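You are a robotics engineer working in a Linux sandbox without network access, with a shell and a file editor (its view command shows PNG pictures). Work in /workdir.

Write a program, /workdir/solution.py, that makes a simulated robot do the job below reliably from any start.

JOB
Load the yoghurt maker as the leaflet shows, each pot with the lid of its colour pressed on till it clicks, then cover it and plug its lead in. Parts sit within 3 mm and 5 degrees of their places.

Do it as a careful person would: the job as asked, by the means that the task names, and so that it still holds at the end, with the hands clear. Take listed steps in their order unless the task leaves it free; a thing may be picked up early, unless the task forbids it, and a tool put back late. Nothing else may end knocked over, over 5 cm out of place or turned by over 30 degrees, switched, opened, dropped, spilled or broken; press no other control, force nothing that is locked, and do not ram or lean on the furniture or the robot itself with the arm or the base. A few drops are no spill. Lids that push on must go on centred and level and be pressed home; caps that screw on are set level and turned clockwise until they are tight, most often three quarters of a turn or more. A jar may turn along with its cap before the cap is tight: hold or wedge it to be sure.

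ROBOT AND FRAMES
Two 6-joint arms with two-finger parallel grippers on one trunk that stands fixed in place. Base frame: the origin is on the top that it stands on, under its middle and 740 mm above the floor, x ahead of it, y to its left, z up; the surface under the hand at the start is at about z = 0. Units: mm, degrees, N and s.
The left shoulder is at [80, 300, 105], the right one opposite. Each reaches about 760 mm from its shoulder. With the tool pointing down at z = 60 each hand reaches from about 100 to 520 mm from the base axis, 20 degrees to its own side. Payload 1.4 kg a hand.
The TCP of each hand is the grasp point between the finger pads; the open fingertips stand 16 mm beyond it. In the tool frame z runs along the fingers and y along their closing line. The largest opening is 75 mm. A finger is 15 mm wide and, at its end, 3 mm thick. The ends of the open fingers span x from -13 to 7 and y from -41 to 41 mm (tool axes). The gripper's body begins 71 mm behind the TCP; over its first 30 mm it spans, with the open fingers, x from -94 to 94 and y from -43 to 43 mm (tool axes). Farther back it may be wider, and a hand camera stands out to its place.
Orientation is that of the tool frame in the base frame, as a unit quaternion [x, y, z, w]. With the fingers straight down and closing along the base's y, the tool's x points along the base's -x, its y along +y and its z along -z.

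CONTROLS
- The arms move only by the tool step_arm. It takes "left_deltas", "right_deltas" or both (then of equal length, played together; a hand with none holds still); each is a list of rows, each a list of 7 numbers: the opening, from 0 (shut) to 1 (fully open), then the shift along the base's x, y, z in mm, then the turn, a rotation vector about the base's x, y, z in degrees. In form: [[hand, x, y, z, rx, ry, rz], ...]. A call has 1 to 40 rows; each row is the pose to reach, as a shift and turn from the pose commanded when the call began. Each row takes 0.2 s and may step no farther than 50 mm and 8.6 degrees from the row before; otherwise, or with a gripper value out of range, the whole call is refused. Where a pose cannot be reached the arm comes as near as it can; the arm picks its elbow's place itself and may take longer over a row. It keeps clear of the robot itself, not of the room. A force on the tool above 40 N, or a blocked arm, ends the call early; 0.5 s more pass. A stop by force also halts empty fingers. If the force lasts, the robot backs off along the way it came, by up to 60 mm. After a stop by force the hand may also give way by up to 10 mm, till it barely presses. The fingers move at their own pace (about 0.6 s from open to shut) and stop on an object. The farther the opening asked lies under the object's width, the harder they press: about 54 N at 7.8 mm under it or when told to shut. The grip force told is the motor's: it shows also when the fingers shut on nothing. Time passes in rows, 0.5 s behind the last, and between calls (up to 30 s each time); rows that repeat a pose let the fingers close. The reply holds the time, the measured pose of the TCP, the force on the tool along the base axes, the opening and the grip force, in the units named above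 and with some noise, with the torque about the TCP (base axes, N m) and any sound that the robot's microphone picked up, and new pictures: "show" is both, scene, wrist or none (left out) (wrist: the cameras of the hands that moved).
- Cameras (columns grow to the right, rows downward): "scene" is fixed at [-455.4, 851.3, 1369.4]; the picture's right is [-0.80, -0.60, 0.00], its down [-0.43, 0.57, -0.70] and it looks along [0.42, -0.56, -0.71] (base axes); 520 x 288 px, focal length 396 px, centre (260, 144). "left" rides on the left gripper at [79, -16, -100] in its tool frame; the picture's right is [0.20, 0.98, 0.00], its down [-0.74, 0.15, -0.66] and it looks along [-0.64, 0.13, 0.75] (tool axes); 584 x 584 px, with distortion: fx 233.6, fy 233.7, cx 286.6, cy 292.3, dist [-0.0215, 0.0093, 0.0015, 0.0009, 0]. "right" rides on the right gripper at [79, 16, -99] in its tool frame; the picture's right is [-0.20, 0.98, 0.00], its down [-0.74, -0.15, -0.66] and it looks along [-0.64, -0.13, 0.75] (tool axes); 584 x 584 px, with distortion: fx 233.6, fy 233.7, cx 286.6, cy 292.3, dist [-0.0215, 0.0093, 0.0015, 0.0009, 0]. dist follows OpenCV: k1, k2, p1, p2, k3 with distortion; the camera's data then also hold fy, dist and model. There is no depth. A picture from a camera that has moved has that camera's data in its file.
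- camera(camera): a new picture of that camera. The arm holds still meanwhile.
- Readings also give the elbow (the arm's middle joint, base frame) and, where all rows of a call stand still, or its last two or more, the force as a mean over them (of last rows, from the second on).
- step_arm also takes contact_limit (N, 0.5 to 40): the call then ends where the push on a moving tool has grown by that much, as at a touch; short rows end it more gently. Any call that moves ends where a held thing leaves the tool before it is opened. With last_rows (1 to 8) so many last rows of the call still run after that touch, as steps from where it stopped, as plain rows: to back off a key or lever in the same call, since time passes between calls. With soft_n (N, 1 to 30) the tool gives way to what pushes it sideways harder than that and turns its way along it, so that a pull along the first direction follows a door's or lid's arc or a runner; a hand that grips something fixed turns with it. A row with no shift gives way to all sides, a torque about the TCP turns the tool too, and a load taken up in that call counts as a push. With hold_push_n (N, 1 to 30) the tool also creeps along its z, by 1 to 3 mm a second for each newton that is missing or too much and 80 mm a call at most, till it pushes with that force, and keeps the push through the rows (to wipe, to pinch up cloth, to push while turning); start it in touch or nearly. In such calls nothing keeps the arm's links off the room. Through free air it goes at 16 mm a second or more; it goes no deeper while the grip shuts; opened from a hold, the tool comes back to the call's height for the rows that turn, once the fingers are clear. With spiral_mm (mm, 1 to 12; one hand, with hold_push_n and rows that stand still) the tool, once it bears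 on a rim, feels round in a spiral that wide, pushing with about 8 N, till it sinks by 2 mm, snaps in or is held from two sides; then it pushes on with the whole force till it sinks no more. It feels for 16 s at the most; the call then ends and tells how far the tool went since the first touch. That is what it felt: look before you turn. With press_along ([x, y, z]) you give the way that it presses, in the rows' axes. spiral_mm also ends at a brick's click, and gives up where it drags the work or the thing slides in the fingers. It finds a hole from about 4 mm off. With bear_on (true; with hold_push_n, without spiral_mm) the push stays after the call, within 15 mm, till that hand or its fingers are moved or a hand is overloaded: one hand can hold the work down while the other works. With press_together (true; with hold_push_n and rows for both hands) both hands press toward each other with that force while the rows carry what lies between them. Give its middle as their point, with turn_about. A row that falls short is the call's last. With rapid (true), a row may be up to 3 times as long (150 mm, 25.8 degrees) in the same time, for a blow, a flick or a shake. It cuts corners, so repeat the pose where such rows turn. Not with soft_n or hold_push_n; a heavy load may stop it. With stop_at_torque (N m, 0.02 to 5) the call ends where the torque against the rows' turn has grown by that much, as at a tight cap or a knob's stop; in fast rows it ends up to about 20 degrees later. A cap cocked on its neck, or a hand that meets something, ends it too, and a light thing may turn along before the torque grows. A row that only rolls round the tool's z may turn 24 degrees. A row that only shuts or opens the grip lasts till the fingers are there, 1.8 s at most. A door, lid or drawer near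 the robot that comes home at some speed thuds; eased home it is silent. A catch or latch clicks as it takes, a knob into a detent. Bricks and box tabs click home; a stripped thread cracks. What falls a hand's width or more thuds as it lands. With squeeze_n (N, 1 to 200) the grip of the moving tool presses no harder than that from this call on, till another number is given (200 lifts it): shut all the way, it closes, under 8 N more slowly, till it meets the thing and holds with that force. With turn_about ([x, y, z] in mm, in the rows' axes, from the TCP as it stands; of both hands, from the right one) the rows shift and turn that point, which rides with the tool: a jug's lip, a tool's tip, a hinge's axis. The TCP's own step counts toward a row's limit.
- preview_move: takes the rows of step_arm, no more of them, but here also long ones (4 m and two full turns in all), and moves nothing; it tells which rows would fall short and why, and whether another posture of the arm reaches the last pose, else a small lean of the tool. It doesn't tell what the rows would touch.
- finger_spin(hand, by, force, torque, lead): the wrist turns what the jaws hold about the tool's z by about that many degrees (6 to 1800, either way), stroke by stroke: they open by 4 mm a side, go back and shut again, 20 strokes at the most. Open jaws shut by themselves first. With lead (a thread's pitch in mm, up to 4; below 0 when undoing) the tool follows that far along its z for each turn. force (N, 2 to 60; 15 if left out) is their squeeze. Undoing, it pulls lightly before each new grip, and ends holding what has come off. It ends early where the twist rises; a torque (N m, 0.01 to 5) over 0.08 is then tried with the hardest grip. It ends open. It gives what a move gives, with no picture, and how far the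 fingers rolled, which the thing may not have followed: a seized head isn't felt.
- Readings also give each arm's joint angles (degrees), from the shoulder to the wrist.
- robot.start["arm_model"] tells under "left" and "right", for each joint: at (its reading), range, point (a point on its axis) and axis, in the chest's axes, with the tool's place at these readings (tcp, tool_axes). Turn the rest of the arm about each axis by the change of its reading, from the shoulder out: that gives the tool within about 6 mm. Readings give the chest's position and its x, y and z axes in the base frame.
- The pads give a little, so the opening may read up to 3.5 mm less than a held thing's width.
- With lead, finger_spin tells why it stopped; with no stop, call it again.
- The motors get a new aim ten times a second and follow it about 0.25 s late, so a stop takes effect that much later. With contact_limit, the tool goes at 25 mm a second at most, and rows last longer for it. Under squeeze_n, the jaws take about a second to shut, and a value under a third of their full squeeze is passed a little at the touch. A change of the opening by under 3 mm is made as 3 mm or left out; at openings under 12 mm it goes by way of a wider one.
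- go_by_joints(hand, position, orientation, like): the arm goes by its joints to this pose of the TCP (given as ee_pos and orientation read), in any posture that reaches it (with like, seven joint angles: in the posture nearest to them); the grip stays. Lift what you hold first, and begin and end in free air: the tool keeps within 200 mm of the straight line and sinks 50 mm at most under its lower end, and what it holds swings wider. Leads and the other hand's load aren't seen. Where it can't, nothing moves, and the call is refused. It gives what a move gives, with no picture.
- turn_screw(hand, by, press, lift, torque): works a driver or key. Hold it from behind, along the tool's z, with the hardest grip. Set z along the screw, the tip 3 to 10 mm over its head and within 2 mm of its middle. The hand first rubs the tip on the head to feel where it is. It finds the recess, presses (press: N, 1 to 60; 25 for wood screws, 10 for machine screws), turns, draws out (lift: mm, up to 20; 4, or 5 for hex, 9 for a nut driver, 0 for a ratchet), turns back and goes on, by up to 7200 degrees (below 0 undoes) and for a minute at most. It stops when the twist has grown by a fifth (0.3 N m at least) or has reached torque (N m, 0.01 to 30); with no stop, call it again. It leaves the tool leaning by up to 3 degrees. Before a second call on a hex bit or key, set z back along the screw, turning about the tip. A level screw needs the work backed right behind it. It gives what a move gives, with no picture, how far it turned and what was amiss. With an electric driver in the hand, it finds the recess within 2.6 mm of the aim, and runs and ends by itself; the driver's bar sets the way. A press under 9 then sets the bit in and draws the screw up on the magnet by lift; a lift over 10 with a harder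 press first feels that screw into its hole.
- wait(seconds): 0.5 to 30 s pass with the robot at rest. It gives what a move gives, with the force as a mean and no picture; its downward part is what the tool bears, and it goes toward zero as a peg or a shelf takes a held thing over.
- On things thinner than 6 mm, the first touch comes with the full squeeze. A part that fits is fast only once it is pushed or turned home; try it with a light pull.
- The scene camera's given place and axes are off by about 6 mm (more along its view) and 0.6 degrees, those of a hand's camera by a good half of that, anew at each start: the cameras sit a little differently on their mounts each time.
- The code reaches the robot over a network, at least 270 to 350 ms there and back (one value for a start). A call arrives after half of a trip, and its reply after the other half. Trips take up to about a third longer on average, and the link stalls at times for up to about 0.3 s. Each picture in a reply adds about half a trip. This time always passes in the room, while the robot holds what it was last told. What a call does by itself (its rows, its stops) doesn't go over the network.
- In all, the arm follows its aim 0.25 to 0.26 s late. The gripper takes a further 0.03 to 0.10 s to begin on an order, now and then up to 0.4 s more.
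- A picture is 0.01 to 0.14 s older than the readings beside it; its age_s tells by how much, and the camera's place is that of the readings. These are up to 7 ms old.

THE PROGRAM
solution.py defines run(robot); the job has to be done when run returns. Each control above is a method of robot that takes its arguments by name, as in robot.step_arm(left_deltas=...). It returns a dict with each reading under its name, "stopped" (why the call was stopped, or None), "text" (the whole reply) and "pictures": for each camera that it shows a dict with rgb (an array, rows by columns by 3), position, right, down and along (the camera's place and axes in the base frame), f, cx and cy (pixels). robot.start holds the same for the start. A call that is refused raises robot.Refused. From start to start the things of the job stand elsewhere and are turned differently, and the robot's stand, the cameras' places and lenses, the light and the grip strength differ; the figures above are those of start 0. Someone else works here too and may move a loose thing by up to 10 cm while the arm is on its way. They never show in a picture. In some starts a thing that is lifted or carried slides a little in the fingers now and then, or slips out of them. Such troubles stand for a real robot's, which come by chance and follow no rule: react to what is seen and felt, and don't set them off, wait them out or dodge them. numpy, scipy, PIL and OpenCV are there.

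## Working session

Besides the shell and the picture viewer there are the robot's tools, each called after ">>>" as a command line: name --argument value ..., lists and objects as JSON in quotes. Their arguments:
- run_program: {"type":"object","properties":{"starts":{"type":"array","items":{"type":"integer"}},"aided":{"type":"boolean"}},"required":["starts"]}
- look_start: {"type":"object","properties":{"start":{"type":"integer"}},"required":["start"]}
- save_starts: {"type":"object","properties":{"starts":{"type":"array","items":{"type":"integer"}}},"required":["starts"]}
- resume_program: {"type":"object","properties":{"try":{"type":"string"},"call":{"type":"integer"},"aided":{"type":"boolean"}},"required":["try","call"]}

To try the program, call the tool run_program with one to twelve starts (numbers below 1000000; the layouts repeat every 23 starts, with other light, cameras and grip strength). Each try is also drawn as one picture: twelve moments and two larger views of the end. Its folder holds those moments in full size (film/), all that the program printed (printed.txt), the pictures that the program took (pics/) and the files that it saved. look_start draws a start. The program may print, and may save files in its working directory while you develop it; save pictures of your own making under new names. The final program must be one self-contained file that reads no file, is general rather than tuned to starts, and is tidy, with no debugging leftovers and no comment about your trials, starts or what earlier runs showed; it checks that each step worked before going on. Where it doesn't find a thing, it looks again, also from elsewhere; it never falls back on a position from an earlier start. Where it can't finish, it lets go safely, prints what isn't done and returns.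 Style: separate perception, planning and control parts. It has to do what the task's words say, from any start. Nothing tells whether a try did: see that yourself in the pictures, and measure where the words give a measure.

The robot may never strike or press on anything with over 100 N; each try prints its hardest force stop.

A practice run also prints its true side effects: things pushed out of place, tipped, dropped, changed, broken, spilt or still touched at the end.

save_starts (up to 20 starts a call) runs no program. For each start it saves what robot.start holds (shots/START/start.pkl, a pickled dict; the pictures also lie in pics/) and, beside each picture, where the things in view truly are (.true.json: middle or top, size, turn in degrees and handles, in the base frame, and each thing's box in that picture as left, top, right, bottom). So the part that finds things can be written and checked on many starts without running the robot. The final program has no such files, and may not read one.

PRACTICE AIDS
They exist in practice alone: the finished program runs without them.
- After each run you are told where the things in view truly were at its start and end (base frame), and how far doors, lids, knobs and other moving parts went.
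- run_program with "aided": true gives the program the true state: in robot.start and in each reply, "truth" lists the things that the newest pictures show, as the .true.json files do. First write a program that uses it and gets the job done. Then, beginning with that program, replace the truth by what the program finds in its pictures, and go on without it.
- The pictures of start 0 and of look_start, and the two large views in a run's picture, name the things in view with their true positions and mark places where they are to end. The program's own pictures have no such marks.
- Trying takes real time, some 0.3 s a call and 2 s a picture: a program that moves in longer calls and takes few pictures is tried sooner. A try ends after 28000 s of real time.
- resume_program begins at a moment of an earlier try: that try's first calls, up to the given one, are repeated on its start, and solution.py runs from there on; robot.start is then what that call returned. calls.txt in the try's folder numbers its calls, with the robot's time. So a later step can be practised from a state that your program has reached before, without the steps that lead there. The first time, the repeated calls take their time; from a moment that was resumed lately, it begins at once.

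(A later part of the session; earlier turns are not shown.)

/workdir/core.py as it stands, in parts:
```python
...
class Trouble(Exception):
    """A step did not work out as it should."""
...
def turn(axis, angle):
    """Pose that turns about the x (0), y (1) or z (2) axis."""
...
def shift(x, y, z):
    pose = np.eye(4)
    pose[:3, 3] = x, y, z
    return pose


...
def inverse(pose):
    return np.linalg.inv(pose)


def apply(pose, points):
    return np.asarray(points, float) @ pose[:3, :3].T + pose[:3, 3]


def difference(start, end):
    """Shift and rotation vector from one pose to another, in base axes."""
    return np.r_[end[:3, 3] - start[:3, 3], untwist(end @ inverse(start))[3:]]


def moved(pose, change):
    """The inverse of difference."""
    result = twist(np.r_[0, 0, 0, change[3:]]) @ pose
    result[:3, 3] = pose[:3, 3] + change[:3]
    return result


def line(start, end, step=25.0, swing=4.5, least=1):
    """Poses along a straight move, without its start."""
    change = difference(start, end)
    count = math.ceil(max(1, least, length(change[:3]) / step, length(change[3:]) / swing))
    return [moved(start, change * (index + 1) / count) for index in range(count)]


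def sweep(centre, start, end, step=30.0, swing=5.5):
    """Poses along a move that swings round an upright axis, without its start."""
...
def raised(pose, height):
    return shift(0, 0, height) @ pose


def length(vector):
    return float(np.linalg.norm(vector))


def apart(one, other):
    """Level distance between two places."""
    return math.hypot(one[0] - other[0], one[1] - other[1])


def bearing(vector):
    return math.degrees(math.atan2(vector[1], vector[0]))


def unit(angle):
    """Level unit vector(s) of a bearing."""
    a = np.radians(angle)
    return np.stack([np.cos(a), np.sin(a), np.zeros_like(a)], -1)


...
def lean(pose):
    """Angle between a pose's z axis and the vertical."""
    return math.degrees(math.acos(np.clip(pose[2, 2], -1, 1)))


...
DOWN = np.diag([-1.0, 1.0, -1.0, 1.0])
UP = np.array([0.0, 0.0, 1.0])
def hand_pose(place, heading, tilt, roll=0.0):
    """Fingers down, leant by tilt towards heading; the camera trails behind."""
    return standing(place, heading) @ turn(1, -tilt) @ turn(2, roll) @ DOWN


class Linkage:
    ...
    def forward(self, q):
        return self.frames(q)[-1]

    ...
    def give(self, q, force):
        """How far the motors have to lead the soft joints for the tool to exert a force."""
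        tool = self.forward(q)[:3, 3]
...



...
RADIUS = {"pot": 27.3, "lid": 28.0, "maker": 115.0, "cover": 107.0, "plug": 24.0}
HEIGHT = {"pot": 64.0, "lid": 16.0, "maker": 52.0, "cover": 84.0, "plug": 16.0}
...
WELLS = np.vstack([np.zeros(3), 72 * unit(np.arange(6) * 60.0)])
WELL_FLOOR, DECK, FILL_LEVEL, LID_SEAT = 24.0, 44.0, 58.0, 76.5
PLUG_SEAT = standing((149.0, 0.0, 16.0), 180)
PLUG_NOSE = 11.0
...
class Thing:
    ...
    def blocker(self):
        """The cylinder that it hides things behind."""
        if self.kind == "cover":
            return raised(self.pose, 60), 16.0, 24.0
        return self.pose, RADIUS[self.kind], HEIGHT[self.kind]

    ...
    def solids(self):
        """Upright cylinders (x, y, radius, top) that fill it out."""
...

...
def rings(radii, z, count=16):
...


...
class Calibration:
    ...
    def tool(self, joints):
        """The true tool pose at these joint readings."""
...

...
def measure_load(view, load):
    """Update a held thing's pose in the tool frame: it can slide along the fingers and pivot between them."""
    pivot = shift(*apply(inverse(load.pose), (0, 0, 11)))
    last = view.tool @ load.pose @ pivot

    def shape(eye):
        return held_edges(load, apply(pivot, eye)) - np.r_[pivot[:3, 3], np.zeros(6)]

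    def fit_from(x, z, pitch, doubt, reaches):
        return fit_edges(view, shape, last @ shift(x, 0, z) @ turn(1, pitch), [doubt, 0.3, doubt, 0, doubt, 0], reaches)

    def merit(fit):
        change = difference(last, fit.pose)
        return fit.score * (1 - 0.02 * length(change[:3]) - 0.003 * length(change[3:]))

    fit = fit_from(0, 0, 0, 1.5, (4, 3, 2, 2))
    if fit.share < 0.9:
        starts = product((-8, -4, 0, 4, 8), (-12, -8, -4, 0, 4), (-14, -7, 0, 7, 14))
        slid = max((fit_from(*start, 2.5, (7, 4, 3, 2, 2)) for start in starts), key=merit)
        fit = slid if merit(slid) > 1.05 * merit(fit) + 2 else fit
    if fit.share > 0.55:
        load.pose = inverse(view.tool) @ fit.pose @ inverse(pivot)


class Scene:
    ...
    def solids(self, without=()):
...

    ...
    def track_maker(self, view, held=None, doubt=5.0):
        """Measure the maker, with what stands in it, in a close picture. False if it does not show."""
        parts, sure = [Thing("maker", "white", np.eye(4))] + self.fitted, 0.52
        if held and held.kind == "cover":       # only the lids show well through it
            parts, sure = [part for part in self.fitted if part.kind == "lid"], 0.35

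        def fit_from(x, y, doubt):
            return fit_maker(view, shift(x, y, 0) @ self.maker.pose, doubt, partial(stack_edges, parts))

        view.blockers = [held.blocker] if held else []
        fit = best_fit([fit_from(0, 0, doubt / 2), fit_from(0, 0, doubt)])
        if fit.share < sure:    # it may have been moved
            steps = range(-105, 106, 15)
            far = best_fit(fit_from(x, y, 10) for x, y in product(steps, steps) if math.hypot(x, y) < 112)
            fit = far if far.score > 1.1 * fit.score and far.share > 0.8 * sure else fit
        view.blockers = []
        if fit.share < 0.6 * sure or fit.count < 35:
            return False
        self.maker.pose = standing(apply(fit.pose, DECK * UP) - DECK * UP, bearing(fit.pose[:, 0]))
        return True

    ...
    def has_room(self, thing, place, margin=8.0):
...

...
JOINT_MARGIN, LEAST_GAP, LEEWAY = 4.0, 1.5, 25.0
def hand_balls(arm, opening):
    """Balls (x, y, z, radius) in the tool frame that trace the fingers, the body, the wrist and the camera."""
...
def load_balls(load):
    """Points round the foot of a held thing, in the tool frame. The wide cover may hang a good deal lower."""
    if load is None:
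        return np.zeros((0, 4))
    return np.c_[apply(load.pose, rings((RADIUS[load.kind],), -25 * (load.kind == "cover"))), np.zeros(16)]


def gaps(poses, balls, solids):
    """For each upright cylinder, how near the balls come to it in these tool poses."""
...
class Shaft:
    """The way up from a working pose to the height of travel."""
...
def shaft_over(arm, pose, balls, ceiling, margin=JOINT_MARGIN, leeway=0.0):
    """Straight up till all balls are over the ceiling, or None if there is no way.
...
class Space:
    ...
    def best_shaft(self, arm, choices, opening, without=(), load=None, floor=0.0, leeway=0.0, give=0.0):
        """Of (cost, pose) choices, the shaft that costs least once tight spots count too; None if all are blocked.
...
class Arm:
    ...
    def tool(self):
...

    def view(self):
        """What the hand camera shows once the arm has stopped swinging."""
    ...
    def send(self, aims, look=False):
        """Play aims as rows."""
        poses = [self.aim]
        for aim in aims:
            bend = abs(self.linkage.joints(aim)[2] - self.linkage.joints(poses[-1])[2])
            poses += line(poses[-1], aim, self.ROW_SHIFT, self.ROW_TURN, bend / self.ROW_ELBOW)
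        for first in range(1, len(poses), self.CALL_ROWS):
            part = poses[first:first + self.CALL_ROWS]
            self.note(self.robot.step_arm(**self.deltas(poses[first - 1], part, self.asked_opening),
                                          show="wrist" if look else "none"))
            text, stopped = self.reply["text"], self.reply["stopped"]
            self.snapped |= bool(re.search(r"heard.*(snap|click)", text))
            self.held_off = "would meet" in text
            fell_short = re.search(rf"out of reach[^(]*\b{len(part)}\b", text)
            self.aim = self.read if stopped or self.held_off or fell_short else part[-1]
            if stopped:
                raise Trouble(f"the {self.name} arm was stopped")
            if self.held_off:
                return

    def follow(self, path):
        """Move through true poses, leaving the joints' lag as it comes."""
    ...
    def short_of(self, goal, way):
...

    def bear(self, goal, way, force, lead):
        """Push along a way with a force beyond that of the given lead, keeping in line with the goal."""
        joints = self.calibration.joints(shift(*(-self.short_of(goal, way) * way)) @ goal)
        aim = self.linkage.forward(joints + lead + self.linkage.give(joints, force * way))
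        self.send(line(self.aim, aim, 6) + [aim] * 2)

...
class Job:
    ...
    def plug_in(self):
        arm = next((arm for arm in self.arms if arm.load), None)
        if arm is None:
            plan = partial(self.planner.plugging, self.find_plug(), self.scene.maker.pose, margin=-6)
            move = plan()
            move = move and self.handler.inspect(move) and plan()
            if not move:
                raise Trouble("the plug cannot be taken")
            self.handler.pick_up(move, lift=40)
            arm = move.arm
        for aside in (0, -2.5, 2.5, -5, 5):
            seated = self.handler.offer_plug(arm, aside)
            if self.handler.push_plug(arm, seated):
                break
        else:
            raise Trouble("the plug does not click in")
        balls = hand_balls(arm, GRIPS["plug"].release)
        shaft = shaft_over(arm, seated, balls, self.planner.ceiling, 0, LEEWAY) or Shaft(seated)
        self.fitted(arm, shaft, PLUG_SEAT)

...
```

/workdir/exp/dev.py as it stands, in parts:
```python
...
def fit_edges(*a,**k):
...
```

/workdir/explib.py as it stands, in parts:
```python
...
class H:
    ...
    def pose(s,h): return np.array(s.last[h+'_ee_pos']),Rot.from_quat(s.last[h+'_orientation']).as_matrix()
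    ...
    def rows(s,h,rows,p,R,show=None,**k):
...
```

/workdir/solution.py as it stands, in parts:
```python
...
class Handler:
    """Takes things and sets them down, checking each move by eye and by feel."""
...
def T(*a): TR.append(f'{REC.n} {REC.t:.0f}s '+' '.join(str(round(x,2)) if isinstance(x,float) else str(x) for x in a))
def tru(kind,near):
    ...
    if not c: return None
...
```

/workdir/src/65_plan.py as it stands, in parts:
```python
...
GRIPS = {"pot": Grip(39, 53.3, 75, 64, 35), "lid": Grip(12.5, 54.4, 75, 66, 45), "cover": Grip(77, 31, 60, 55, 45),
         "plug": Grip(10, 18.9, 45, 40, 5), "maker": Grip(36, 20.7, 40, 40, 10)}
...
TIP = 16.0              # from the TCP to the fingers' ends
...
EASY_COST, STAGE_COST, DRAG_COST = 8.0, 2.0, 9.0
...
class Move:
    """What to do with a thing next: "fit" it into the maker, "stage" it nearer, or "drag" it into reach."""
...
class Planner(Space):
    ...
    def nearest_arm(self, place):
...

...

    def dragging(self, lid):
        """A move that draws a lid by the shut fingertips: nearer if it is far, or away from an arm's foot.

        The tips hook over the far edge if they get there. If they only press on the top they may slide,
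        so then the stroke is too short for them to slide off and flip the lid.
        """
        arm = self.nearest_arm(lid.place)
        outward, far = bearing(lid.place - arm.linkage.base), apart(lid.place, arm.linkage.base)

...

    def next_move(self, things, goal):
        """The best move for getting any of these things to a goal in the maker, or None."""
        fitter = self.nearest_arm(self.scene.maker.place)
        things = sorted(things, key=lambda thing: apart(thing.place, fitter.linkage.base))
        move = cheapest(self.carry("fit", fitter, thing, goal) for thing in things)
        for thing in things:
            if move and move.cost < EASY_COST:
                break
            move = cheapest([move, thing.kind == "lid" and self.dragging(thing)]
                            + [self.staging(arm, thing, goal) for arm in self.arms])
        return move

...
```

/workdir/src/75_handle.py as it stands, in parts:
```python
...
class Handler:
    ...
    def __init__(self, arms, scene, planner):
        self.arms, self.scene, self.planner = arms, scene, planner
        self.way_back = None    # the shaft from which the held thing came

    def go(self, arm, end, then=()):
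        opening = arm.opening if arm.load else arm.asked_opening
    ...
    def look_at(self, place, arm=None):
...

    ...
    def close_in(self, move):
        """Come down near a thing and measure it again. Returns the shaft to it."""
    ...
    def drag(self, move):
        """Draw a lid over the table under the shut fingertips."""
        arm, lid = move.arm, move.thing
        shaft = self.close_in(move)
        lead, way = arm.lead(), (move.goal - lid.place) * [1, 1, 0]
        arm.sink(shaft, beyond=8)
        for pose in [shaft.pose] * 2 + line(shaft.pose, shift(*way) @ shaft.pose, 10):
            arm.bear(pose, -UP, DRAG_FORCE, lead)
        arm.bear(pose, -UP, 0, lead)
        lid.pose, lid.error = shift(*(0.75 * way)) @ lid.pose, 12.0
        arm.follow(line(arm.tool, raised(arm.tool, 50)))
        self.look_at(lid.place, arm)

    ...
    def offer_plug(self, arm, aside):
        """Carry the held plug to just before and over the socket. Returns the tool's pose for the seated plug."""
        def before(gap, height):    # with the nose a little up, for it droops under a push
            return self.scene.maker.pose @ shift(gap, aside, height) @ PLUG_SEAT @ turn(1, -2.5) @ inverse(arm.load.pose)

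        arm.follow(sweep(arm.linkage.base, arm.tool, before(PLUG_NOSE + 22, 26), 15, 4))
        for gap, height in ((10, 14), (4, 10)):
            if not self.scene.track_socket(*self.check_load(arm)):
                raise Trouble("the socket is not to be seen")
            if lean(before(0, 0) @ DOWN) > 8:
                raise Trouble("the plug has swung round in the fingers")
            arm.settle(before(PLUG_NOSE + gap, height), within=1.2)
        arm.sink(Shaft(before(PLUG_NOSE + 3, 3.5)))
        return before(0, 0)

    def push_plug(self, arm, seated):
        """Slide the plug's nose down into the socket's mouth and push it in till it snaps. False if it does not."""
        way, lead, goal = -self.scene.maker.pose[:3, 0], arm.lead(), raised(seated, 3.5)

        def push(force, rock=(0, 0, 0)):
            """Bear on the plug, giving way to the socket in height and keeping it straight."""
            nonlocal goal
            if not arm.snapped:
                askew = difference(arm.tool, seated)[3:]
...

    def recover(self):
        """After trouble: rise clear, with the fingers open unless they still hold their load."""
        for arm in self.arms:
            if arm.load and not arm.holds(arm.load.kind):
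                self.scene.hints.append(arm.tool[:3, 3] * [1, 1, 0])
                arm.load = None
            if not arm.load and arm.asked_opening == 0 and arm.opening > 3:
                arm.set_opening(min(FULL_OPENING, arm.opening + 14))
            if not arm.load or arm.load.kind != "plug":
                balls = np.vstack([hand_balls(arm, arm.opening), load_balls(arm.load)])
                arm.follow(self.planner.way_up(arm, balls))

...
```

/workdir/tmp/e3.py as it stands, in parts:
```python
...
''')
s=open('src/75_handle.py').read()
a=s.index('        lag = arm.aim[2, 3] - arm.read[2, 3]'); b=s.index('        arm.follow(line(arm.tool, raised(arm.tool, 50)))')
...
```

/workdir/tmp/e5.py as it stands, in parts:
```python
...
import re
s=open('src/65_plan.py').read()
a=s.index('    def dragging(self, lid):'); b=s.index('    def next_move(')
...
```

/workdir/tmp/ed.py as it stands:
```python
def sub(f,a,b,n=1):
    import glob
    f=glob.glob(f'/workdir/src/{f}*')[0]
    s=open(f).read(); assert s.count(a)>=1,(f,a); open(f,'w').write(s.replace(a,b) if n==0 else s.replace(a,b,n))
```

```bash
cd /workdir && cat > tmp/e8.py <<'EOF'
from ed import sub
# --- cover: higher and slower
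sub('60','''    """Points round the foot of a held thing, in the tool frame. The wide cover may hang a good deal lower."""
    if load is None:
        return np.zeros((0, 4))
    return np.c_[apply(load.pose, rings((RADIUS[load.kind],), -25 * (load.kind == "cover"))), np.zeros(16)]''',
'''    """Points round the foot of a held thing, in the tool frame. The wide cover may swing a good deal lower."""
    if load is None:
        return np.zeros((0, 4))
    swing = max(25.0, lean(inverse(load.pose) @ DOWN) - 20) if load.kind == "cover" else 0.0
    return np.c_[apply(load.pose, rings((RADIUS[load.kind],), -swing)), np.zeros(16)]''')
sub('70','''        """Play aims as rows."""
        poses = [self.aim]
        for aim in aims:
            bend = abs(self.linkage.joints(aim)[2] - self.linkage.joints(poses[-1])[2])
            poses += line(poses[-1], aim, self.ROW_SHIFT, self.ROW_TURN, bend / self.ROW_ELBOW)''',
'''        """Play aims as rows; slowly with the cover, which swings easily."""
        poses, pace = [self.aim], 0.4 if self.load and self.load.kind == "cover" else 1.0
        for aim in aims:
            bend = abs(self.linkage.joints(aim)[2] - self.linkage.joints(poses[-1])[2])
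            poses += line(poses[-1], aim, pace * self.ROW_SHIFT, pace * self.ROW_TURN, bend / (pace * self.ROW_ELBOW))''')
# --- load measurement
sub('55','''    last = view.tool @ load.pose @ pivot

    def shape(eye):''','''    last = view.tool @ load.pose @ pivot
    if load.kind == "cover" and apply(inverse(view.tool @ load.pose), view.eye)[2] < COVER_TOP + 15:
        return      # from so low down its knob cannot be made out
    loose, sure = (0.25, 0.7) if load.kind == "plug" else (1.0, 0.9)    # a plug's outline hardly tells its pitch

    def shape(eye):''')
sub('55','''    def fit_from(x, z, pitch, doubt, reaches):
        return fit_edges(view, shape, last @ shift(x, 0, z) @ turn(1, pitch), [doubt, 0.3, doubt, 0, doubt, 0], reaches)''',
'''    def fit_from(x, z, pitch, doubt, reaches):
        freedom = [doubt, 0.3, doubt, 0, loose * doubt, 0]
        return fit_edges(view, shape, last @ shift(x, 0, z) @ turn(1, pitch), freedom, reaches)''')
sub('55','    if fit.share < 0.9:\n','    if fit.share < sure:\n')
sub('40','WELL_FLOOR, DECK, FILL_LEVEL, LID_SEAT = 24.0, 44.0, 58.0, 76.5','WELL_FLOOR, DECK, FILL_LEVEL, LID_SEAT, COVER_TOP = 24.0, 44.0, 58.0, 76.5, 60.0')
sub('40','return raised(self.pose, 60), 16.0, 24.0','return raised(self.pose, COVER_TOP), 16.0, 24.0')
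# --- drag the cover too
s=open('src/65_plan.py').read()
a=s.index('    def dragging(self, lid):'); b=s.index('    def next_move(')
new='''    def dragging(self, thing):
        """A move that draws a lid or the cover by the shut fingertips: nearer if it is far, or away from an arm's foot.

        The tips hook over a lid's far edge if they get there. If they only press on the top they may slide,
        so then the stroke is too short for them to slide off and flip the thing.
        """
        arm = self.nearest_arm(thing.place)
        outward, far = bearing(thing.place - arm.linkage.base), apart(thing.place, arm.linkage.base)
        top, outs = (HEIGHT["lid"], (36, 16, 4)) if thing.kind == "lid" else (COVER_TOP, (-34, -46, -58))

        def tips(out, *angles):
            return hand_pose(thing.place + top * UP + out * unit(outward), *angles) @ shift(0, 0, -TIP)

        if far > 400:       # with the camera out to one side
            choices = [(tilt / 10 + (36 - out) / 4, tips(out, outward, tilt, roll))
                       for out, tilt, roll in product(outs, (45, 52, 58, 63), (90, -90))]
        else:
            choices = [(abs(aside) / 45 + out / 4, tips(out, outward + aside, tilt))
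                       for out, tilt, aside in product((0, 6, 16), (0, 5, 10, 20), range(-60, 61, 5))]
        pick = (far > 400 or far < 160) and self.best_shaft(arm, choices, 0, without=[thing])
        if not pick:
            return None
        out = (apply(pick.pose, TIP * UP) - thing.place) @ unit(outward)
        stroke = 24 if far < 160 else -80 if out > RADIUS[thing.kind] else -out - 0.75 * RADIUS[thing.kind]

        def open_part(aside):
            steps = np.outer(np.linspace(0, stroke, 11), unit(outward + aside))
            free = [gaps([shift(*step) @ pick.pose], hand_balls(arm, 0), self.scene.solids([thing])).min() > 5
                    and self.scene.has_room(thing, thing.place + step, 2) for step in steps[1:]]
            return steps[np.cumprod(free).sum()]

        way = max(map(open_part, (0, 20, -20)), key=lambda way: round(length(way)))
        return Move("drag", arm, thing, pick, thing.place + way, DRAG_COST + pick.cost) if length(way) > 15 else None

'''
open('src/65_plan.py','w').write(s[:a]+new+s[b:])
sub('65','thing.kind == "lid" and self.dragging(thing)','thing.kind != "pot" and self.dragging(thing)')
sub('75','''        """Draw a lid over the table under the shut fingertips."""
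        arm, lid = move.arm, move.thing
        shaft = self.close_in(move)
        lead, way = arm.lead(), (move.goal - lid.place) * [1, 1, 0]''','''        """Draw a thing over the table under the shut fingertips."""
        arm, thing = move.arm, move.thing
        shaft = self.close_in(move)
        lead, way = arm.lead(), (move.goal - thing.place) * [1, 1, 0]''')
sub('75','''        lid.pose, lid.error = shift(*(0.75 * way)) @ lid.pose, 12.0
        arm.follow(line(arm.tool, raised(arm.tool, 50)))
        self.look_at(lid.place, arm)''','''        thing.pose, thing.error = shift(*(0.75 * way)) @ thing.pose, 12.0
        arm.follow(line(arm.tool, raised(arm.tool, 50)))
        self.look_at(thing.place, arm)''')
# --- plug
sub('70','''    def bear(self, goal, way, force, lead):
        """Push along a way with a force beyond that of the given lead, keeping in line with the goal."""
        joints = self.calibration.joints(shift(*(-self.short_of(goal, way) * way)) @ goal)
        aim = self.linkage.forward(joints + lead + self.linkage.give(joints, force * way))
        self.send(line(self.aim, aim, 6) + [aim] * 2)''','''    def bear(self, goal, way, force, lead, jab=False):
        """Push along a way with a force beyond that of the given lead, keeping in line with the goal.

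        A jab is so short that what it pushes has little time to slide away.
        """
        joints = self.calibration.joints(shift(*(-self.short_of(goal, way) * way)) @ goal)
        aim = self.linkage.forward(joints + lead + self.linkage.give(joints, force * way))
        self.send([aim] * 3 + [self.aim] * 2 if jab else line(self.aim, aim, 6) + [aim] * 2)''')
s=open('src/75_handle.py').read()
a=s.index('    def push_plug('); b=s.index('    def recover(')
new='''    def enter_socket(self, arm, seated, way, lead):
        """Lean the plug on the socket's face and slide it down into the mouth. Returns the line to push along."""
        goal = raised(seated, 3.5)
        for force in (1, 3, 6):
            arm.bear(goal, way, force, lead)
        on_face = arm.short_of(seated, way)
        for _ in range(10):
            if arm.force[2] > arm.TOUCH + 1 or arm.tool[2, 3] < seated[2, 3] - 3 or arm.short_of(seated, way) < on_face - 2:
                break
            goal = raised(goal, -1.5)
            arm.bear(goal, way, 6, lead)
        return goal, on_face

    def push_plug(self, arm, seated):
        """Push the plug in till it snaps, and ease off. False if it does not snap.

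        If the maker slides before that, the plug is rocked and jabbed, so that the maker's own mass holds against it.
        """
        way, lead, arm.snapped = -self.scene.maker.pose[:3, 0], arm.lead(), False
        goal, on_face = self.enter_socket(arm, seated, way, lead)

        def push(force, rock=(0, 0, 0), jab=False):
            """Bear on the plug, giving way to the socket in height and keeping it straight. Returns how far it went."""
            nonlocal goal
            before = arm.short_of(seated, way)
            if not arm.snapped:
                askew = difference(arm.tool, seated)[3:]
                goal = moved(goal, np.r_[0, 0, np.clip(arm.force[2] / 6, -1, 1), 0.5 * askew])
                arm.bear(moved(goal, np.r_[0, 0, 0, self.scene.maker.pose[:3, :3] @ rock]), way, force, lead, jab)
            return before - arm.short_of(seated, way)

        with suppress(Trouble):     # the snap may come with a stop by force
            for force in range(9, 34, 3):
                slides = push(force) > 7 and force > 15
                nose_in = arm.short_of(seated, way) < on_face - 8.5
                if slides or force > 21 and not nose_in:
                    break
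            for rock in ((0, 0, 0), (0, 3, 0), (0, -3, 0), (0, 0, 3), (0, 0, -3)) if nose_in else ():
                if arm.short_of(seated, way) > -60:
                    push(15, rock)
                    push(34, rock, jab=True)
        arm.bear(goal, way, 0, lead)
        slid = (arm.tool - seated)[:3, 3] * [1, 1, 0] + (0 if arm.snapped else PLUG_NOSE - 2) * way
        if slid @ way > 5:
            self.scene.maker.pose, seated = shift(*slid) @ self.scene.maker.pose, shift(*slid) @ seated
            self.maker_slid += length(slid)
        for force in range(-4, -25, -4):
            if arm.snapped or arm.short_of(seated, way) > PLUG_NOSE + 2:
                break
            arm.bear(goal, way, force, lead)
        return arm.snapped

'''
open('src/75_handle.py','w').write(s[:a]+new+s[b:])
sub('75','''        self.way_back = None    # the shaft from which the held thing came
''','''        self.way_back = None    # the shaft from which the held thing came
        self.maker_slid = 0.0   # how far the plug has pushed the maker
''')
sub('75','''        arm.follow(sweep(arm.linkage.base, arm.tool, before(PLUG_NOSE + 22, 26), 15, 4))''','''        if self.maker_slid > 100:
            raise Trouble("the maker slides away from the plug")
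        arm.follow(sweep(arm.linkage.base, arm.tool, before(PLUG_NOSE + 22, 26), 15, 4))''')
sub('75','turn(1, -2.5)','turn(1, -2)')
sub('80','''            seated = self.handler.offer_plug(arm, aside)
            if self.handler.push_plug(arm, seated):
                break''','''            if self.handler.push_plug(arm, self.handler.offer_plug(arm, aside)):
                break''')
sub('80','''        balls = hand_balls(arm, GRIPS["plug"].release)
        shaft = shaft_over(arm, seated, balls, self.planner.ceiling, 0, LEEWAY) or Shaft(seated)''','''        balls, seated = hand_balls(arm, GRIPS["plug"].release), self.scene.maker.pose @ PLUG_SEAT @ inverse(arm.load.pose)
        shaft = shaft_over(arm, seated, balls, self.planner.ceiling, 0, LEEWAY) or Shaft(seated)''')
EOF
PYTHONPATH=tmp python3 tmp/e8.py && sed -i 's/wrapm(Arm,.bear.,lambda a,r,g,w,F,l:/wrapm(Arm,"bear",lambda a,r,g,w,F,l,j=False:/' exp/dev.py && grep -n '"bear"' exp/dev.py | cut -c1-120; grep -n "nose_in" src/75*; ./mk 042_start8 17 18
```

```text
53:wrapm(Arm,"bear",lambda a,r,g,w,F,l,j=False:T('  bear',F,difference(g,a.tool),a.force,a.snapped))
281:                nose_in = arm.short_of(seated, way) < on_face - 8.5
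282:                if slides or force > 21 and not nose_in:
284:            for rock in ((0, 0, 0), (0, 3, 0), (0, -3, 0), (0, 0, 3), (0, 0, -3)) if nose_in else ():
704 1549s STEP 17 plug_in () cpu425
```

>>> resume_program --try "042_start8" --call 704 --aided true

```text
start 8: the program ran to its end; ended at 1630 s after 42 calls; force stops 0; side effects: none; picture: runs/043_start8/film.png
truly, at the start (base frame, mm): yoghurt maker middle [411.0, -295.0, 26.0], turned -176.0 degrees; plain yoghurt pot middle [533.0, -651.0, 32.0], turned -86.0 degrees; damson yoghurt pot middle [353.0, -511.0, 32.0], turned -98.0 degrees; quince yoghurt pot middle [403.0, -626.0, 32.0], turned -72.0 degrees; damson yoghurt pot middle [131.0, -606.0, 32.0], turned 72.0 degrees; quince yoghurt pot middle [243.0, -659.0, 32.0], turned 65.0 degrees; damson yoghurt pot middle [487.0, -574.0, 32.0], turned -94.0 degrees; quince yoghurt pot middle [452.0, -482.0, 32.0], turned -27.0 degrees; clear cover middle [511.0, 25.0, 42.0], turned -94.0 degrees; white pot lid middle [475.0, 211.0, 8.0], turned 138.0 degrees; purple pot lid middle [340.0, 46.0, 8.0], turned -78.0 degrees; yellow pot lid middle [131.0, -399.0, 8.0], turned 96.0 degrees; purple pot lid middle [182.0, 90.0, 8.0], turned -15.0 degrees; yellow pot lid middle [344.0, 189.0, 8.0], turned 80.0 degrees; cactus middle [645.0, 290.0, 81.0], turned -56.0 degrees; black lead middle [619.0, -43.0, 14.0]
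truly, at the end (base frame, mm): yoghurt maker middle [393.0, -291.0, 26.0], turned -81.0 degrees; damson yoghurt pot middle [409.0, -370.0, 56.0], turned -104.0 degrees; damson yoghurt pot middle [329.0, -273.0, 56.0], turned 155.0 degrees; quince yoghurt pot middle [341.0, -344.0, 56.0], turned 135.0 degrees; quince yoghurt pot middle [464.0, -323.0, 56.0], turned 10.0 degrees; clear cover middle [398.0, -299.0, 86.0], turned -130.0 degrees; white pot lid middle [397.0, -299.0, 84.0], turned 19.0 degrees; purple pot lid middle [452.0, -252.0, 84.0], turned -106.0 degrees; yellow pot lid middle [384.0, -228.0, 84.0], turned -105.0 degrees; purple pot lid middle [409.0, -370.0, 84.0], turned -171.0 degrees; yellow pot lid middle [464.0, -323.0, 84.0], turned 110.0 degrees; purple pot lid middle [329.0, -273.0, 84.0], turned -83.0 degrees; yellow pot lid middle [341.0, -344.0, 84.0], turned 25.0 degrees
The maker is loaded, covered and plugged in.
calls 746 time 1629.8 cpu 4
```

```bash
cd /workdir && ./trc 043_start8 718 760 | cut -c1-150; ls runs | tail -3
```

```text
718 1574s  drift 0.55
718 1574s  load [ 0.8 -0.3 10.1] pitch 0.16 lean 0.2 [ 277.2 -122.    36.2] 0.88/14 0.88/14 w 19.0 ([ 279., -119.,   36.]), 90)
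720 1583s  load [ 0.9 -0.4 10. ] pitch 0.13 lean 1.8 [ 366.7 -121.8   40.4] 0.94/15 0.94/15 w 19.0 ([ 367., -117.,   40.]), 92)
720 1583s  socket True [ 374.1 -173.2    0.4] 0.84/47 0.82/46
723 1587s  load [ 1.  -0.5 10.1] pitch 0.11 lean 1.84 [ 368.2 -136.4   29.9] 0.94/15 0.94/15 w 19.0 ([ 370., -134.,   30.]), 92)
723 1587s  socket True [ 373.7 -171.2    0.5] 0.85/41 0.85/41
728 1593s  sink 0.49 off [-0.2 -0.1] F [-0.4  0.2  1. ]
729 1594s   bear 1 [-0.9 12.1 -0.5 -0.3 -0.1 -0.1] [-2.9 -1.3 -1. ] False
730 1596s   bear 3 [-1.1  8.5 -1.1 -1.  -0.2 -0.1] [0.6 3.5 0.6] False
731 1598s   bear 6 [-1.1  7.2 -1.6 -0.5 -0.   0.1] [0.2 8.6 1.7] False
732 1599s   bear 6 [-0.7  6.9 -1.6  0.  -0.   0.1] [-2.8  6.3  0.9] False
733 1601s   bear 6 [-0.7  6.  -2.5 -0.1  0.1 -0. ] [-1.9  4.8 -1.5] False
734 1602s   bear 6 [-0.8  5.1 -1.5  0.   0.2 -0. ] [0.1 9.2 3.2] False
735 1604s   bear 9 [-0.4  1.6 -1.9 -0.3  0.1 -0.2] [-0.1  9.1  2.4] False
736 1606s   bear 12 [-0.  -0.8 -2.1 -0.1  0.3 -0.5] [-3.  14.5  4.7] False
737 1607s   bear 15 [ 0.4 -2.  -2.3  0.7  0.2 -0.7] [-2.3 18.1  3.7] False
738 1609s   bear 18 [ 0.5 -3.  -2.8  1.   0.4 -1. ] [-3.8 21.2  3. ] False
739 1610s ! heard: snap
739 1610s   bear 21 [ 1.2 -7.9 -3.8  0.9  0.8 -1.1] [-4.4 19.  -1.3] True
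740 1614s   bear 0 [ 0.3 -1.5 -3.6  1.5  0.5 -0.2] [-0.7  0.9 -4.8] True
744 1619s  drift 0.54
744 1619s  admit True 0.66/33 [-0.3 -2.2 -0.9] None
042_start8
042_start9
043_start8
```

```bash
cd /workdir && ./mk 042_start8 17 18 && sed -i 's/turn(1, -2) @ inverse/turn(1, 3) @ inverse/' solution.py && grep -c "turn(1, 3) @" solution.py
```

```text
704 1549s STEP 17 plug_in () cpu425
1
```

>>> resume_program --try "042_start8" --call 704 --aided true

```text
start 8: the program ran to its end; ended at 1674 s after 63 calls; force stops 0; side effects: none; picture: runs/044_start8/film.png
truly, at the start (base frame, mm): yoghurt maker middle [411.0, -295.0, 26.0], turned -176.0 degrees; plain yoghurt pot middle [533.0, -651.0, 32.0], turned -86.0 degrees; damson yoghurt pot middle [353.0, -511.0, 32.0], turned -98.0 degrees; quince yoghurt pot middle [403.0, -626.0, 32.0], turned -72.0 degrees; damson yoghurt pot middle [131.0, -606.0, 32.0], turned 72.0 degrees; quince yoghurt pot middle [243.0, -659.0, 32.0], turned 65.0 degrees; damson yoghurt pot middle [487.0, -574.0, 32.0], turned -94.0 degrees; quince yoghurt pot middle [452.0, -482.0, 32.0], turned -27.0 degrees; clear cover middle [511.0, 25.0, 42.0], turned -94.0 degrees; white pot lid middle [475.0, 211.0, 8.0], turned 138.0 degrees; purple pot lid middle [340.0, 46.0, 8.0], turned -78.0 degrees; yellow pot lid middle [131.0, -399.0, 8.0], turned 96.0 degrees; purple pot lid middle [182.0, 90.0, 8.0], turned -15.0 degrees; yellow pot lid middle [344.0, 189.0, 8.0], turned 80.0 degrees; cactus middle [645.0, 290.0, 81.0], turned -56.0 degrees; black lead middle [619.0, -43.0, 14.0]
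truly, at the end (base frame, mm): yoghurt maker middle [308.0, -338.0, 26.0], turned -118.0 degrees; plain yoghurt pot middle [307.0, -346.0, 56.0], turned -86.0 degrees; damson yoghurt pot middle [273.0, -409.0, 56.0], turned -140.0 degrees; quince yoghurt pot middle [341.0, -283.0, 56.0], turned -54.0 degrees; damson yoghurt pot middle [269.0, -284.0, 56.0], turned 119.0 degrees; quince yoghurt pot middle [235.0, -348.0, 56.0], turned 98.0 degrees; damson yoghurt pot middle [379.0, -344.0, 56.0], turned -94.0 degrees; quince yoghurt pot middle [345.0, -407.0, 56.0], turned -27.0 degrees; clear cover middle [307.0, -347.0, 86.0], turned -167.0 degrees; white pot lid middle [307.0, -346.0, 84.0], turned -18.0 degrees; purple pot lid middle [379.0, -344.0, 84.0], turned -145.0 degrees; yellow pot lid middle [341.0, -283.0, 84.0], turned -143.0 degrees; purple pot lid middle [273.0, -409.0, 84.0], turned 152.0 degrees; yellow pot lid middle [345.0, -407.0, 84.0], turned 73.0 degrees; purple pot lid middle [269.0, -284.0, 84.0], turned -119.0 degrees; yellow pot lid middle [235.0, -348.0, 84.0], turned -11.0 degrees
749 plug_in () the socket is not to be seen
751 put_back () the right arm was stopped
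755 plug_in () the plug has slipped out of the fingers
759 plug_in () the plug cannot be taken
761 plug_in () the plug cannot be taken
763 plug_in () the plug cannot be taken
Could not plug the lead in: the plug cannot be taken.
Not done: plug the lead in.
calls 767 time 1673.5 cpu 5
```

```bash
cd /workdir && ./trc 044_start8 728 800 | cut -c1-150
```

```text
729 1594s  sink 0.3 off [0.2 0.1] F [-1.6 -0.4 -0.5]
730 1595s   bear 1 [-2.4 13.4 -0.2  0.1 -0.1  0.3] [1.3 0.3 0. ] False
731 1596s   bear 3 [-2.5 10.4 -0.7 -0.7 -0.   0.2] [ 0.4  2.8 -1.2] False
732 1598s   bear 6 [-2.1  8.3 -1.5 -0.3  0.1 -0.2] [-0.6  5.4 -1.5] False
733 1600s   bear 6 [-1.7  6.9 -1.5 -0.   0.  -0.3] [0.4 7.7 0.9] False
734 1601s   bear 6 [-1.3  5.7 -0.5  0.2 -0.2 -0.4] [-0.6  7.8  3.7] False
735 1603s   bear 9 [-0.7  3.6 -0.9  0.3 -0.2 -0.6] [0.3 8.4 3.4] False
736 1604s   bear 12 [-0.8  1.8 -1.3  0.4 -0.  -0.6] [-1.  11.6  3. ] False
737 1606s   bear 15 [-0.3  0.4 -1.7  0.8  0.2 -0.7] [-3.  16.6  3.7] False
738 1608s   bear 18 [-0.1 -0.5 -2.3  0.9  0.2 -0.8] [-2.6 20.2  4.5] False
739 1609s   bear 21 [-0.  -2.  -3.   1.4  0.2 -0.6] [-1.4 24.   3.2] False
740 1611s   bear 24 [ 1.7 -5.2 -3.2  1.7  0.6 -1. ] [-5.  21.1 -0.8] False
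741 1612s   bear 27 [ 2.1 -7.  -3.1  2.   0.4 -1. ] [-2.4 30.1  4.8] False
742 1614s   bear 30 [  1.8 -38.2  -2.   -4.9   0.6  -1.6] [ -1.9  12.2 -12.6] False
743 1616s   bear 15 [  1.9 -40.6  -3.3   0.4   1.1  -1.2] [-1.6 20.2  0.2] False
744 1618s   bear 34 [  4.8 -73.7  -1.4  -7.1   0.3  -1.3] [ -3.3  -4.4 -14.6] False
745 1620s   bear 0 [  5.8 -74.4  -3.1  -0.6   1.1  -1.1] [ 1.1  1.1 -5. ] False
746 1622s   bear -4 [  5.1 -72.3  -3.4  -0.2   1.1  -0.6] [ 2.8 -0.2 -3.8] False
747 1624s   bear -8 [  4.7 -70.2  -3.6  -0.1   1.1  -0.3] [  1.1 -10.2  -7. ] False
749 1626s  load [ 2.1 -0.4  7.9] pitch 14.07 lean 14.42 [ 377.3 -220.5   36.9] 0.20/3 0.70/7 w 19.0 ([ 380., -220.,   34.]), 89)
749 1626s  socket False [ 381.  -255.1    0.5] 0.34/16 0.32/15
749 1626s TROUBLE plug_in the socket is not to be seen
751 1637s ! the right upper arm leant on something, up to 14 N | stopped in row 32 (right hand): the arm was blocked (upper arm on something outside);
751 1637s TROUBLE put_back the right arm was stopped
755 1646s TROUBLE plug_in the plug has slipped out of the fingers
759 1654s TROUBLE plug_in the plug cannot be taken
761 1657s TROUBLE plug_in the plug cannot be taken
763 1660s TROUBLE plug_in the plug cannot be taken
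```

```bash
cd /workdir && cat > exp/pd.py <<'EOF'
DOWNF=float(os.environ.get('X',0)) if 0 else @DOWN@
def push_plug(self, arm, seated):
    way, lead, arm.snapped = -self.scene.maker.pose[:3, 0], arm.lead(), False
    goal, on_face = self.enter_socket(arm, seated, way, lead)
    for force in range(9,40,3):
        down=np.interp(force,(12,21),(0,DOWNF))
        before=arm.short_of(seated, way)
        askew = difference(arm.tool, seated)[3:]
        goal = moved(goal, np.r_[0, 0, np.clip((arm.force[2]-down) / 6, -1, 1), 0.5 * askew])
        arm.bear(goal, way, force, lead+arm.linkage.give(arm.joints,-down*UP))
        T('   truth',tru('maker',self.scene.maker.place),tru('plug',arm.tool[:3,3]),difference(seated,arm.tool))
        if arm.snapped or before-arm.short_of(seated,way)>10: break
    arm.bear(goal, way, 0, lead)
    raise KeyError
Handler.push_plug=push_plug
EOF
cat > tmp/pd.sh <<'EOF'
#!/bin/bash
cd /workdir; sed "s/@DOWN@/$1/" exp/pd.py > tmp/pd1.py; EXTRA=tmp/pd1.py ./mk 042_start8 17 18; sed -i "s/turn(1, -2) @ inverse/turn(1, $2) @ inverse/" solution.py
EOF
chmod +x tmp/pd.sh; tmp/pd.sh 12 3
```

```text
704 1549s STEP 17 plug_in () cpu425
```

>>> resume_program --try "042_start8" --call 704 --aided true

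```text
start 8: the program ran to its end; ended at 1907 s after 192 calls; force stops 2, the hardest at 42 N; side effects: none; picture: runs/045_start8/film.png
truly, at the start (base frame, mm): yoghurt maker middle [411.0, -295.0, 26.0], turned -176.0 degrees; plain yoghurt pot middle [533.0, -651.0, 32.0], turned -86.0 degrees; damson yoghurt pot middle [353.0, -511.0, 32.0], turned -98.0 degrees; quince yoghurt pot middle [403.0, -626.0, 32.0], turned -72.0 degrees; damson yoghurt pot middle [131.0, -606.0, 32.0], turned 72.0 degrees; quince yoghurt pot middle [243.0, -659.0, 32.0], turned 65.0 degrees; damson yoghurt pot middle [487.0, -574.0, 32.0], turned -94.0 degrees; quince yoghurt pot middle [452.0, -482.0, 32.0], turned -27.0 degrees; clear cover middle [511.0, 25.0, 42.0], turned -94.0 degrees; white pot lid middle [475.0, 211.0, 8.0], turned 138.0 degrees; purple pot lid middle [340.0, 46.0, 8.0], turned -78.0 degrees; yellow pot lid middle [131.0, -399.0, 8.0], turned 96.0 degrees; purple pot lid middle [182.0, 90.0, 8.0], turned -15.0 degrees; yellow pot lid middle [344.0, 189.0, 8.0], turned 80.0 degrees; cactus middle [645.0, 290.0, 81.0], turned -56.0 degrees; black lead middle [619.0, -43.0, 14.0]
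truly, at the end (base frame, mm): yoghurt maker middle [388.0, -284.0, 26.0], turned -79.0 degrees; damson yoghurt pot middle [405.0, -360.0, 56.0], turned -99.0 degrees; quince yoghurt pot middle [373.0, -218.0, 62.0], turned -8.0 degrees; damson yoghurt pot middle [324.0, -268.0, 56.0], turned 156.0 degrees; quince yoghurt pot middle [338.0, -338.0, 56.0], turned 136.0 degrees; quince yoghurt pot middle [460.0, -315.0, 56.0], turned 14.0 degrees; clear cover middle [392.0, -286.0, 91.0], turned -125.0 degrees; white pot lid middle [392.0, -291.0, 84.0], turned 25.0 degrees; purple pot lid middle [446.0, -244.0, 84.0], turned -107.0 degrees; yellow pot lid middle [365.0, -215.0, 89.0], turned -97.0 degrees; purple pot lid middle [405.0, -360.0, 84.0], turned -166.0 degrees; yellow pot lid middle [460.0, -315.0, 84.0], turned 114.0 degrees; purple pot lid middle [324.0, -268.0, 84.0], turned -81.0 degrees; yellow pot lid middle [338.0, -338.0, 84.0], turned 27.0 degrees
743 plug_in () the right arm was stopped
795 plug_in () the right arm was stopped
823 plug_in () the socket is not to be seen
852 plug_in () the socket is not to be seen
882 plug_in () the socket is not to be seen
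Could not plug the lead in: the socket is not to be seen.
Not done: plug the lead in.
calls 896 time 1907.3 cpu 13
```

```bash
cd /workdir && ./trc 045_start8 733 800 | cut -c1-150; tmp/pd.sh 12 -2
```

```text
733 1600s   bear 6 [-2.   8.7 -2.5 -0.3  0.3 -0.2] [-1.4  3.5 -6.3] False
734 1601s   bear 6 [-1.7  6.8 -1.8 -0.4  0.2 -0.3] [0.5 5.7 0. ] False
735 1603s   bear 9 [-0.9  3.5 -1.5 -0.4  0.2 -0.4] [-1.1  9.   1.1] False
735 1603s    truth ([ 398.6, -299.7,    0. ]), 99.0) ([ 372., -146.,   17.]), 86) [-0.9  3.5  0.5 -0.2  0.1 -0.3]
736 1605s   bear 12 [-0.6  2.1 -1.4  0.4  0.2 -0.6] [-1.5 13.2  0.3] False
736 1605s    truth ([ 398.6, -299.7,    0. ]), 99.0) ([ 372., -146.,   17.]), 85) [-0.6  2.1  0.7  0.7  0.  -0.4]
737 1606s   bear 15 [-0.8  0.4 -1.8  0.7  0.3 -0.6] [-1.  18.5 11.1] False
737 1606s    truth ([ 398.6, -299.7,    0. ]), 99.0) ([ 372., -147.,   17.]), 85) [-0.8  0.4 -0.3  0.6  0.1 -0.1]
738 1608s   bear 18 [-0.6 -1.  -3.   0.9  0.4 -0.7] [-6.4 20.4 12.8] False
738 1608s    truth ([ 398.6, -299.7,    0. ]), 99.0) ([ 372., -147.,   17.]), 85) [-0.6 -1.  -1.   0.5  0.2 -0.2]
739 1610s   bear 21 [-2.2 -3.2 -5.1  1.2  1.  -1. ] [-2.2 26.  19.1] False
739 1610s    truth ([ 398.6, -299.7,    0. ]), 99.0) ([ 372., -148.,   17.]), 85) [-2.2 -3.2 -2.9  0.6  0.6 -0.3]
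740 1611s   bear 24 [-1.6 -4.1 -5.8  1.3  1.3 -1.1] [-4.4 28.5 20. ] False
740 1611s    truth ([ 398.6, -299.7,    0. ]), 99.0) ([ 372., -148.,   17.]), 85) [-1.6 -4.1 -2.6  0.4  0.6 -0.3]
741 1613s   bear 27 [-1.4 -5.1 -6.5  1.8  1.4 -1.1] [-7.7 30.9 15.3] False
741 1613s    truth ([ 398.6, -299.7,    0. ]), 99.0) ([ 372., -148.,   17.]), 85) [-1.4 -5.1 -2.3  0.7  0.4 -0.2]
742 1614s   bear 30 [-1.2 -6.4 -7.4  1.9  1.6 -1.1] [-9.4 32.8 14.5] False
742 1614s    truth ([ 398.6, -299.7,    0. ]), 99.0) ([ 372., -148.,   17.]), 85) [-1.2 -6.4 -2.6  0.4  0.5 -0.1]
743 1616s ! stopped in row 3 (right hand): the force on the tool passed its limit at 42 N (the readings are from after the stop); the commanded pose i
743 1616s TROUBLE plug_in the right arm was stopped
747 1629s  drift 0.99
747 1629s  load [ 0.8 -0.5  9.7] pitch 0.32 lean 1.77 [ 273.5 -132.7   27.5] 0.93/14 0.93/14 w 19.3 ([ 275., -128.,   28.]), 91)
752 1635s  sink 0.55 off [-0.5 -0.3] F [1.4 0.7 7.2]
756 1641s  drift 0.54
758 1645s  confirm plug True [ 273.4 -124.8    2.4] 0.94/48 ([ 277., -121.,    0.]), 90)
760 1650s  drift 0.71
760 1650s  confirm plug True [ 274.8 -124.7   -0.2] 0.88/43 ([ 277., -121.,    0.]), 90)
766 1657s  sink -0.3 off [-1.  -0.7] F [2.7 0.9 7.1]
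770 1663s  drift 0.94
770 1663s  load [ 1.2 -0.3  9. ] pitch 0.29 lean 1.0 [ 275.9 -132.2   37.7] 0.86/12 0.86/12 w 19.3 ([ 278., -128.,   37.]), 91)
772 1671s  load [ 1.2 -0.4  9. ] pitch 0.27 lean 1.48 [ 365.6 -131.6   40.5] 0.93/13 0.93/13 w 19.0 ([ 367., -127.,   40.]), 89)
772 1671s  socket True [ 375.6 -177.4    0.6] 0.33/17 0.90/46
775 1675s  load [ 1.2 -0.4  9.1] pitch 0.25 lean 2.31 [ 368.8 -141.8   29.5] 0.81/13 0.81/13 w 19.0 ([ 370., -139.,   29.]), 88)
775 1675s  socket True [ 375.4 -175.8    0.6] 0.93/41 0.63/27
781 1683s  sink 0.14 off [-0.2 -0.5] F [1.  0.1 1. ]
782 1684s   bear 1 [-2.2 10.5 -1.3 -0.7  0.2  0.3] [0.7 0.5 0.1] False
783 1686s   bear 3 [-2.   8.3 -1.7 -0.7  0.1 -0.1] [ 0.1  2.2 -1.9] False
784 1687s   bear 6 [-1.7  6.4 -2.8 -0.2  0.3 -0.5] [ 1.2  5.3 -1.9] False
785 1689s   bear 6 [-1.   5.5 -1.4 -0.1  0.2 -0.5] [-0.8  8.5  2.6] False
786 1690s   bear 6 [-1.2  4.6 -0.1  0.1 -0.1 -0.3] [-0.4  8.3  5.4] False
787 1692s   bear 6 [-1.1  4.3  0.9  0.1 -0.1 -0.3] [-1.7  8.6  8. ] False
788 1693s   bear 9 [-0.5  1.7  0.1 -0.1  0.1 -0.5] [-4.2  8.1  2.4] False
788 1693s    truth ([ 400.6, -304.7,    0. ]), 99.0) ([ 374., -151.,   17.]), 87) [-0.5  1.7  0.1 -0.1  0.1 -0.3]
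789 1695s   bear 12 [-0.3 -0.1 -0.1  0.5  0.3 -0.9] [-2.1 14.4  7.2] False
789 1695s    truth ([ 400.6, -304.7,    0. ]), 99.0) ([ 374., -152.,   17.]), 86) [-0.3 -0.1  0.3  0.5  0.3 -0.6]
790 1697s   bear 15 [-0.3 -1.3 -1.4  1.   0.4 -0.9] [-6.8 18.2 12.6] False
790 1697s    truth ([ 400.6, -304.7,    0. ]), 99.0) ([ 374., -152.,   17.]), 85) [-0.3 -1.3 -0.5  0.8  0.2 -0.3]
791 1698s   bear 18 [-1.8 -3.6 -4.   1.   0.9 -1.1] [-3.3 21.5 18.1] False
791 1698s    truth ([ 400.6, -304.7,    0. ]), 99.0) ([ 374., -152.,   17.]), 86) [-1.8 -3.6 -2.3  0.3  0.6 -0.4]
792 1700s   bear 21 [-1.5 -5.3 -5.8  1.2  1.2 -1.4] [-6.7 26.6 23.6] False
792 1700s    truth ([ 400.6, -304.7,    0. ]), 99.0) ([ 374., -153.,   17.]), 86) [-1.5 -5.3 -3.1  0.4  0.6 -0.5]
793 1702s   bear 24 [-1.3 -6.4 -7.   1.4  1.1 -1.5] [-5.6 30.7 23.4] False
793 1702s    truth ([ 400.6, -304.7,    0. ]), 99.0) ([ 374., -153.,   17.]), 86) [-1.3 -6.4 -3.3  0.4  0.2 -0.3]
794 1703s   bear 27 [-1.2 -7.  -7.7  1.9  1.3 -1.5] [-6.8 30.3 20. ] False
794 1703s    truth ([ 400.6, -304.7,    0. ]), 99.0) ([ 374., -153.,   17.]), 86) [-1.2 -7.  -3.   0.7  0.4 -0.2]
795 1705s ! stopped in row 4 (right hand): the force on the tool passed its limit at 41 N (the readings are from after the stop); the commanded pose i
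795 1705s TROUBLE plug_in the right arm was stopped
799 1718s  drift 0.59
799 1718s  load [ 1.3 -0.1  8.8] pitch 14.34 lean 12.38 [ 274.4 -131.6   30.8] 0.44/7 0.94/17 w 19.3 ([ 276., -129.,   28.]), 73)
704 1549s STEP 17 plug_in () cpu425
```

>>> resume_program --try "042_start8" --call 704 --aided true

```text
start 8: the program ran to its end; ended at 1613 s after 36 calls; force stops 0; side effects: ym plug is still touched; picture: runs/046_start8/film.png
truly, at the start (base frame, mm): yoghurt maker middle [411.0, -295.0, 26.0], turned -176.0 degrees; plain yoghurt pot middle [533.0, -651.0, 32.0], turned -86.0 degrees; damson yoghurt pot middle [353.0, -511.0, 32.0], turned -98.0 degrees; quince yoghurt pot middle [403.0, -626.0, 32.0], turned -72.0 degrees; damson yoghurt pot middle [131.0, -606.0, 32.0], turned 72.0 degrees; quince yoghurt pot middle [243.0, -659.0, 32.0], turned 65.0 degrees; damson yoghurt pot middle [487.0, -574.0, 32.0], turned -94.0 degrees; quince yoghurt pot middle [452.0, -482.0, 32.0], turned -27.0 degrees; clear cover middle [511.0, 25.0, 42.0], turned -94.0 degrees; white pot lid middle [475.0, 211.0, 8.0], turned 138.0 degrees; purple pot lid middle [340.0, 46.0, 8.0], turned -78.0 degrees; yellow pot lid middle [131.0, -399.0, 8.0], turned 96.0 degrees; purple pot lid middle [182.0, 90.0, 8.0], turned -15.0 degrees; yellow pot lid middle [344.0, 189.0, 8.0], turned 80.0 degrees; cactus middle [645.0, 290.0, 81.0], turned -56.0 degrees; black lead middle [619.0, -43.0, 14.0]
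truly, at the end (base frame, mm): yoghurt maker middle [393.0, -291.0, 26.0], turned -81.0 degrees; damson yoghurt pot middle [409.0, -370.0, 56.0], turned -104.0 degrees; damson yoghurt pot middle [329.0, -273.0, 56.0], turned 155.0 degrees; quince yoghurt pot middle [341.0, -344.0, 56.0], turned 135.0 degrees; quince yoghurt pot middle [464.0, -323.0, 56.0], turned 10.0 degrees; clear cover middle [398.0, -299.0, 86.0], turned -130.0 degrees; white pot lid middle [397.0, -299.0, 84.0], turned 19.0 degrees; purple pot lid middle [452.0, -252.0, 84.0], turned -106.0 degrees; yellow pot lid middle [384.0, -228.0, 84.0], turned -105.0 degrees; purple pot lid middle [409.0, -370.0, 84.0], turned -171.0 degrees; yellow pot lid middle [464.0, -323.0, 84.0], turned 110.0 degrees; purple pot lid middle [329.0, -273.0, 84.0], turned -83.0 degrees; yellow pot lid middle [341.0, -344.0, 84.0], turned 25.0 degrees; lead plug middle [373.0, -153.0, 23.0], turned -170.0 degrees; black lead middle [624.0, -18.0, 16.0]; leaflet middle [701.0, -424.0, 133.0], turned -92.0 degrees
Traceback (most recent call last):
  File "solution.py", line 2255, in run
    try: JOB.run()
         ~~~~~~~^^
  File "solution.py", line 2162, in run
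    trouble = self.attempt(action, arguments)
  File "solution.py", line 2242, in att
    return _att(self,action,args)
  File "solution.py", line 2152, in attempt
    trouble = self.quietly(action, *arguments)
  File "solution.py", line 2202, in f
    r=old(self,*a,**k); after(self,r,*a,**k); return r
  File "solution.py", line 2144, in quietly
    action(*arguments)
    ~~~~~~^^^^^^^^^^^^
  File "solution.py", line 2133, in plug_in
    if self.handler.push_plug(arm, self.handler.offer_plug(arm, aside)):
       ~~~~~~~~~~~~~~~~~~~~~~^^^^^^^^^^^^^^^^^^^^^^^^^^^^^^^^^^^^^^^^^^
  File "solution.py", line 2276, in push_plug
    raise KeyError
KeyError

calls 740 time 1612.4 cpu 2
```

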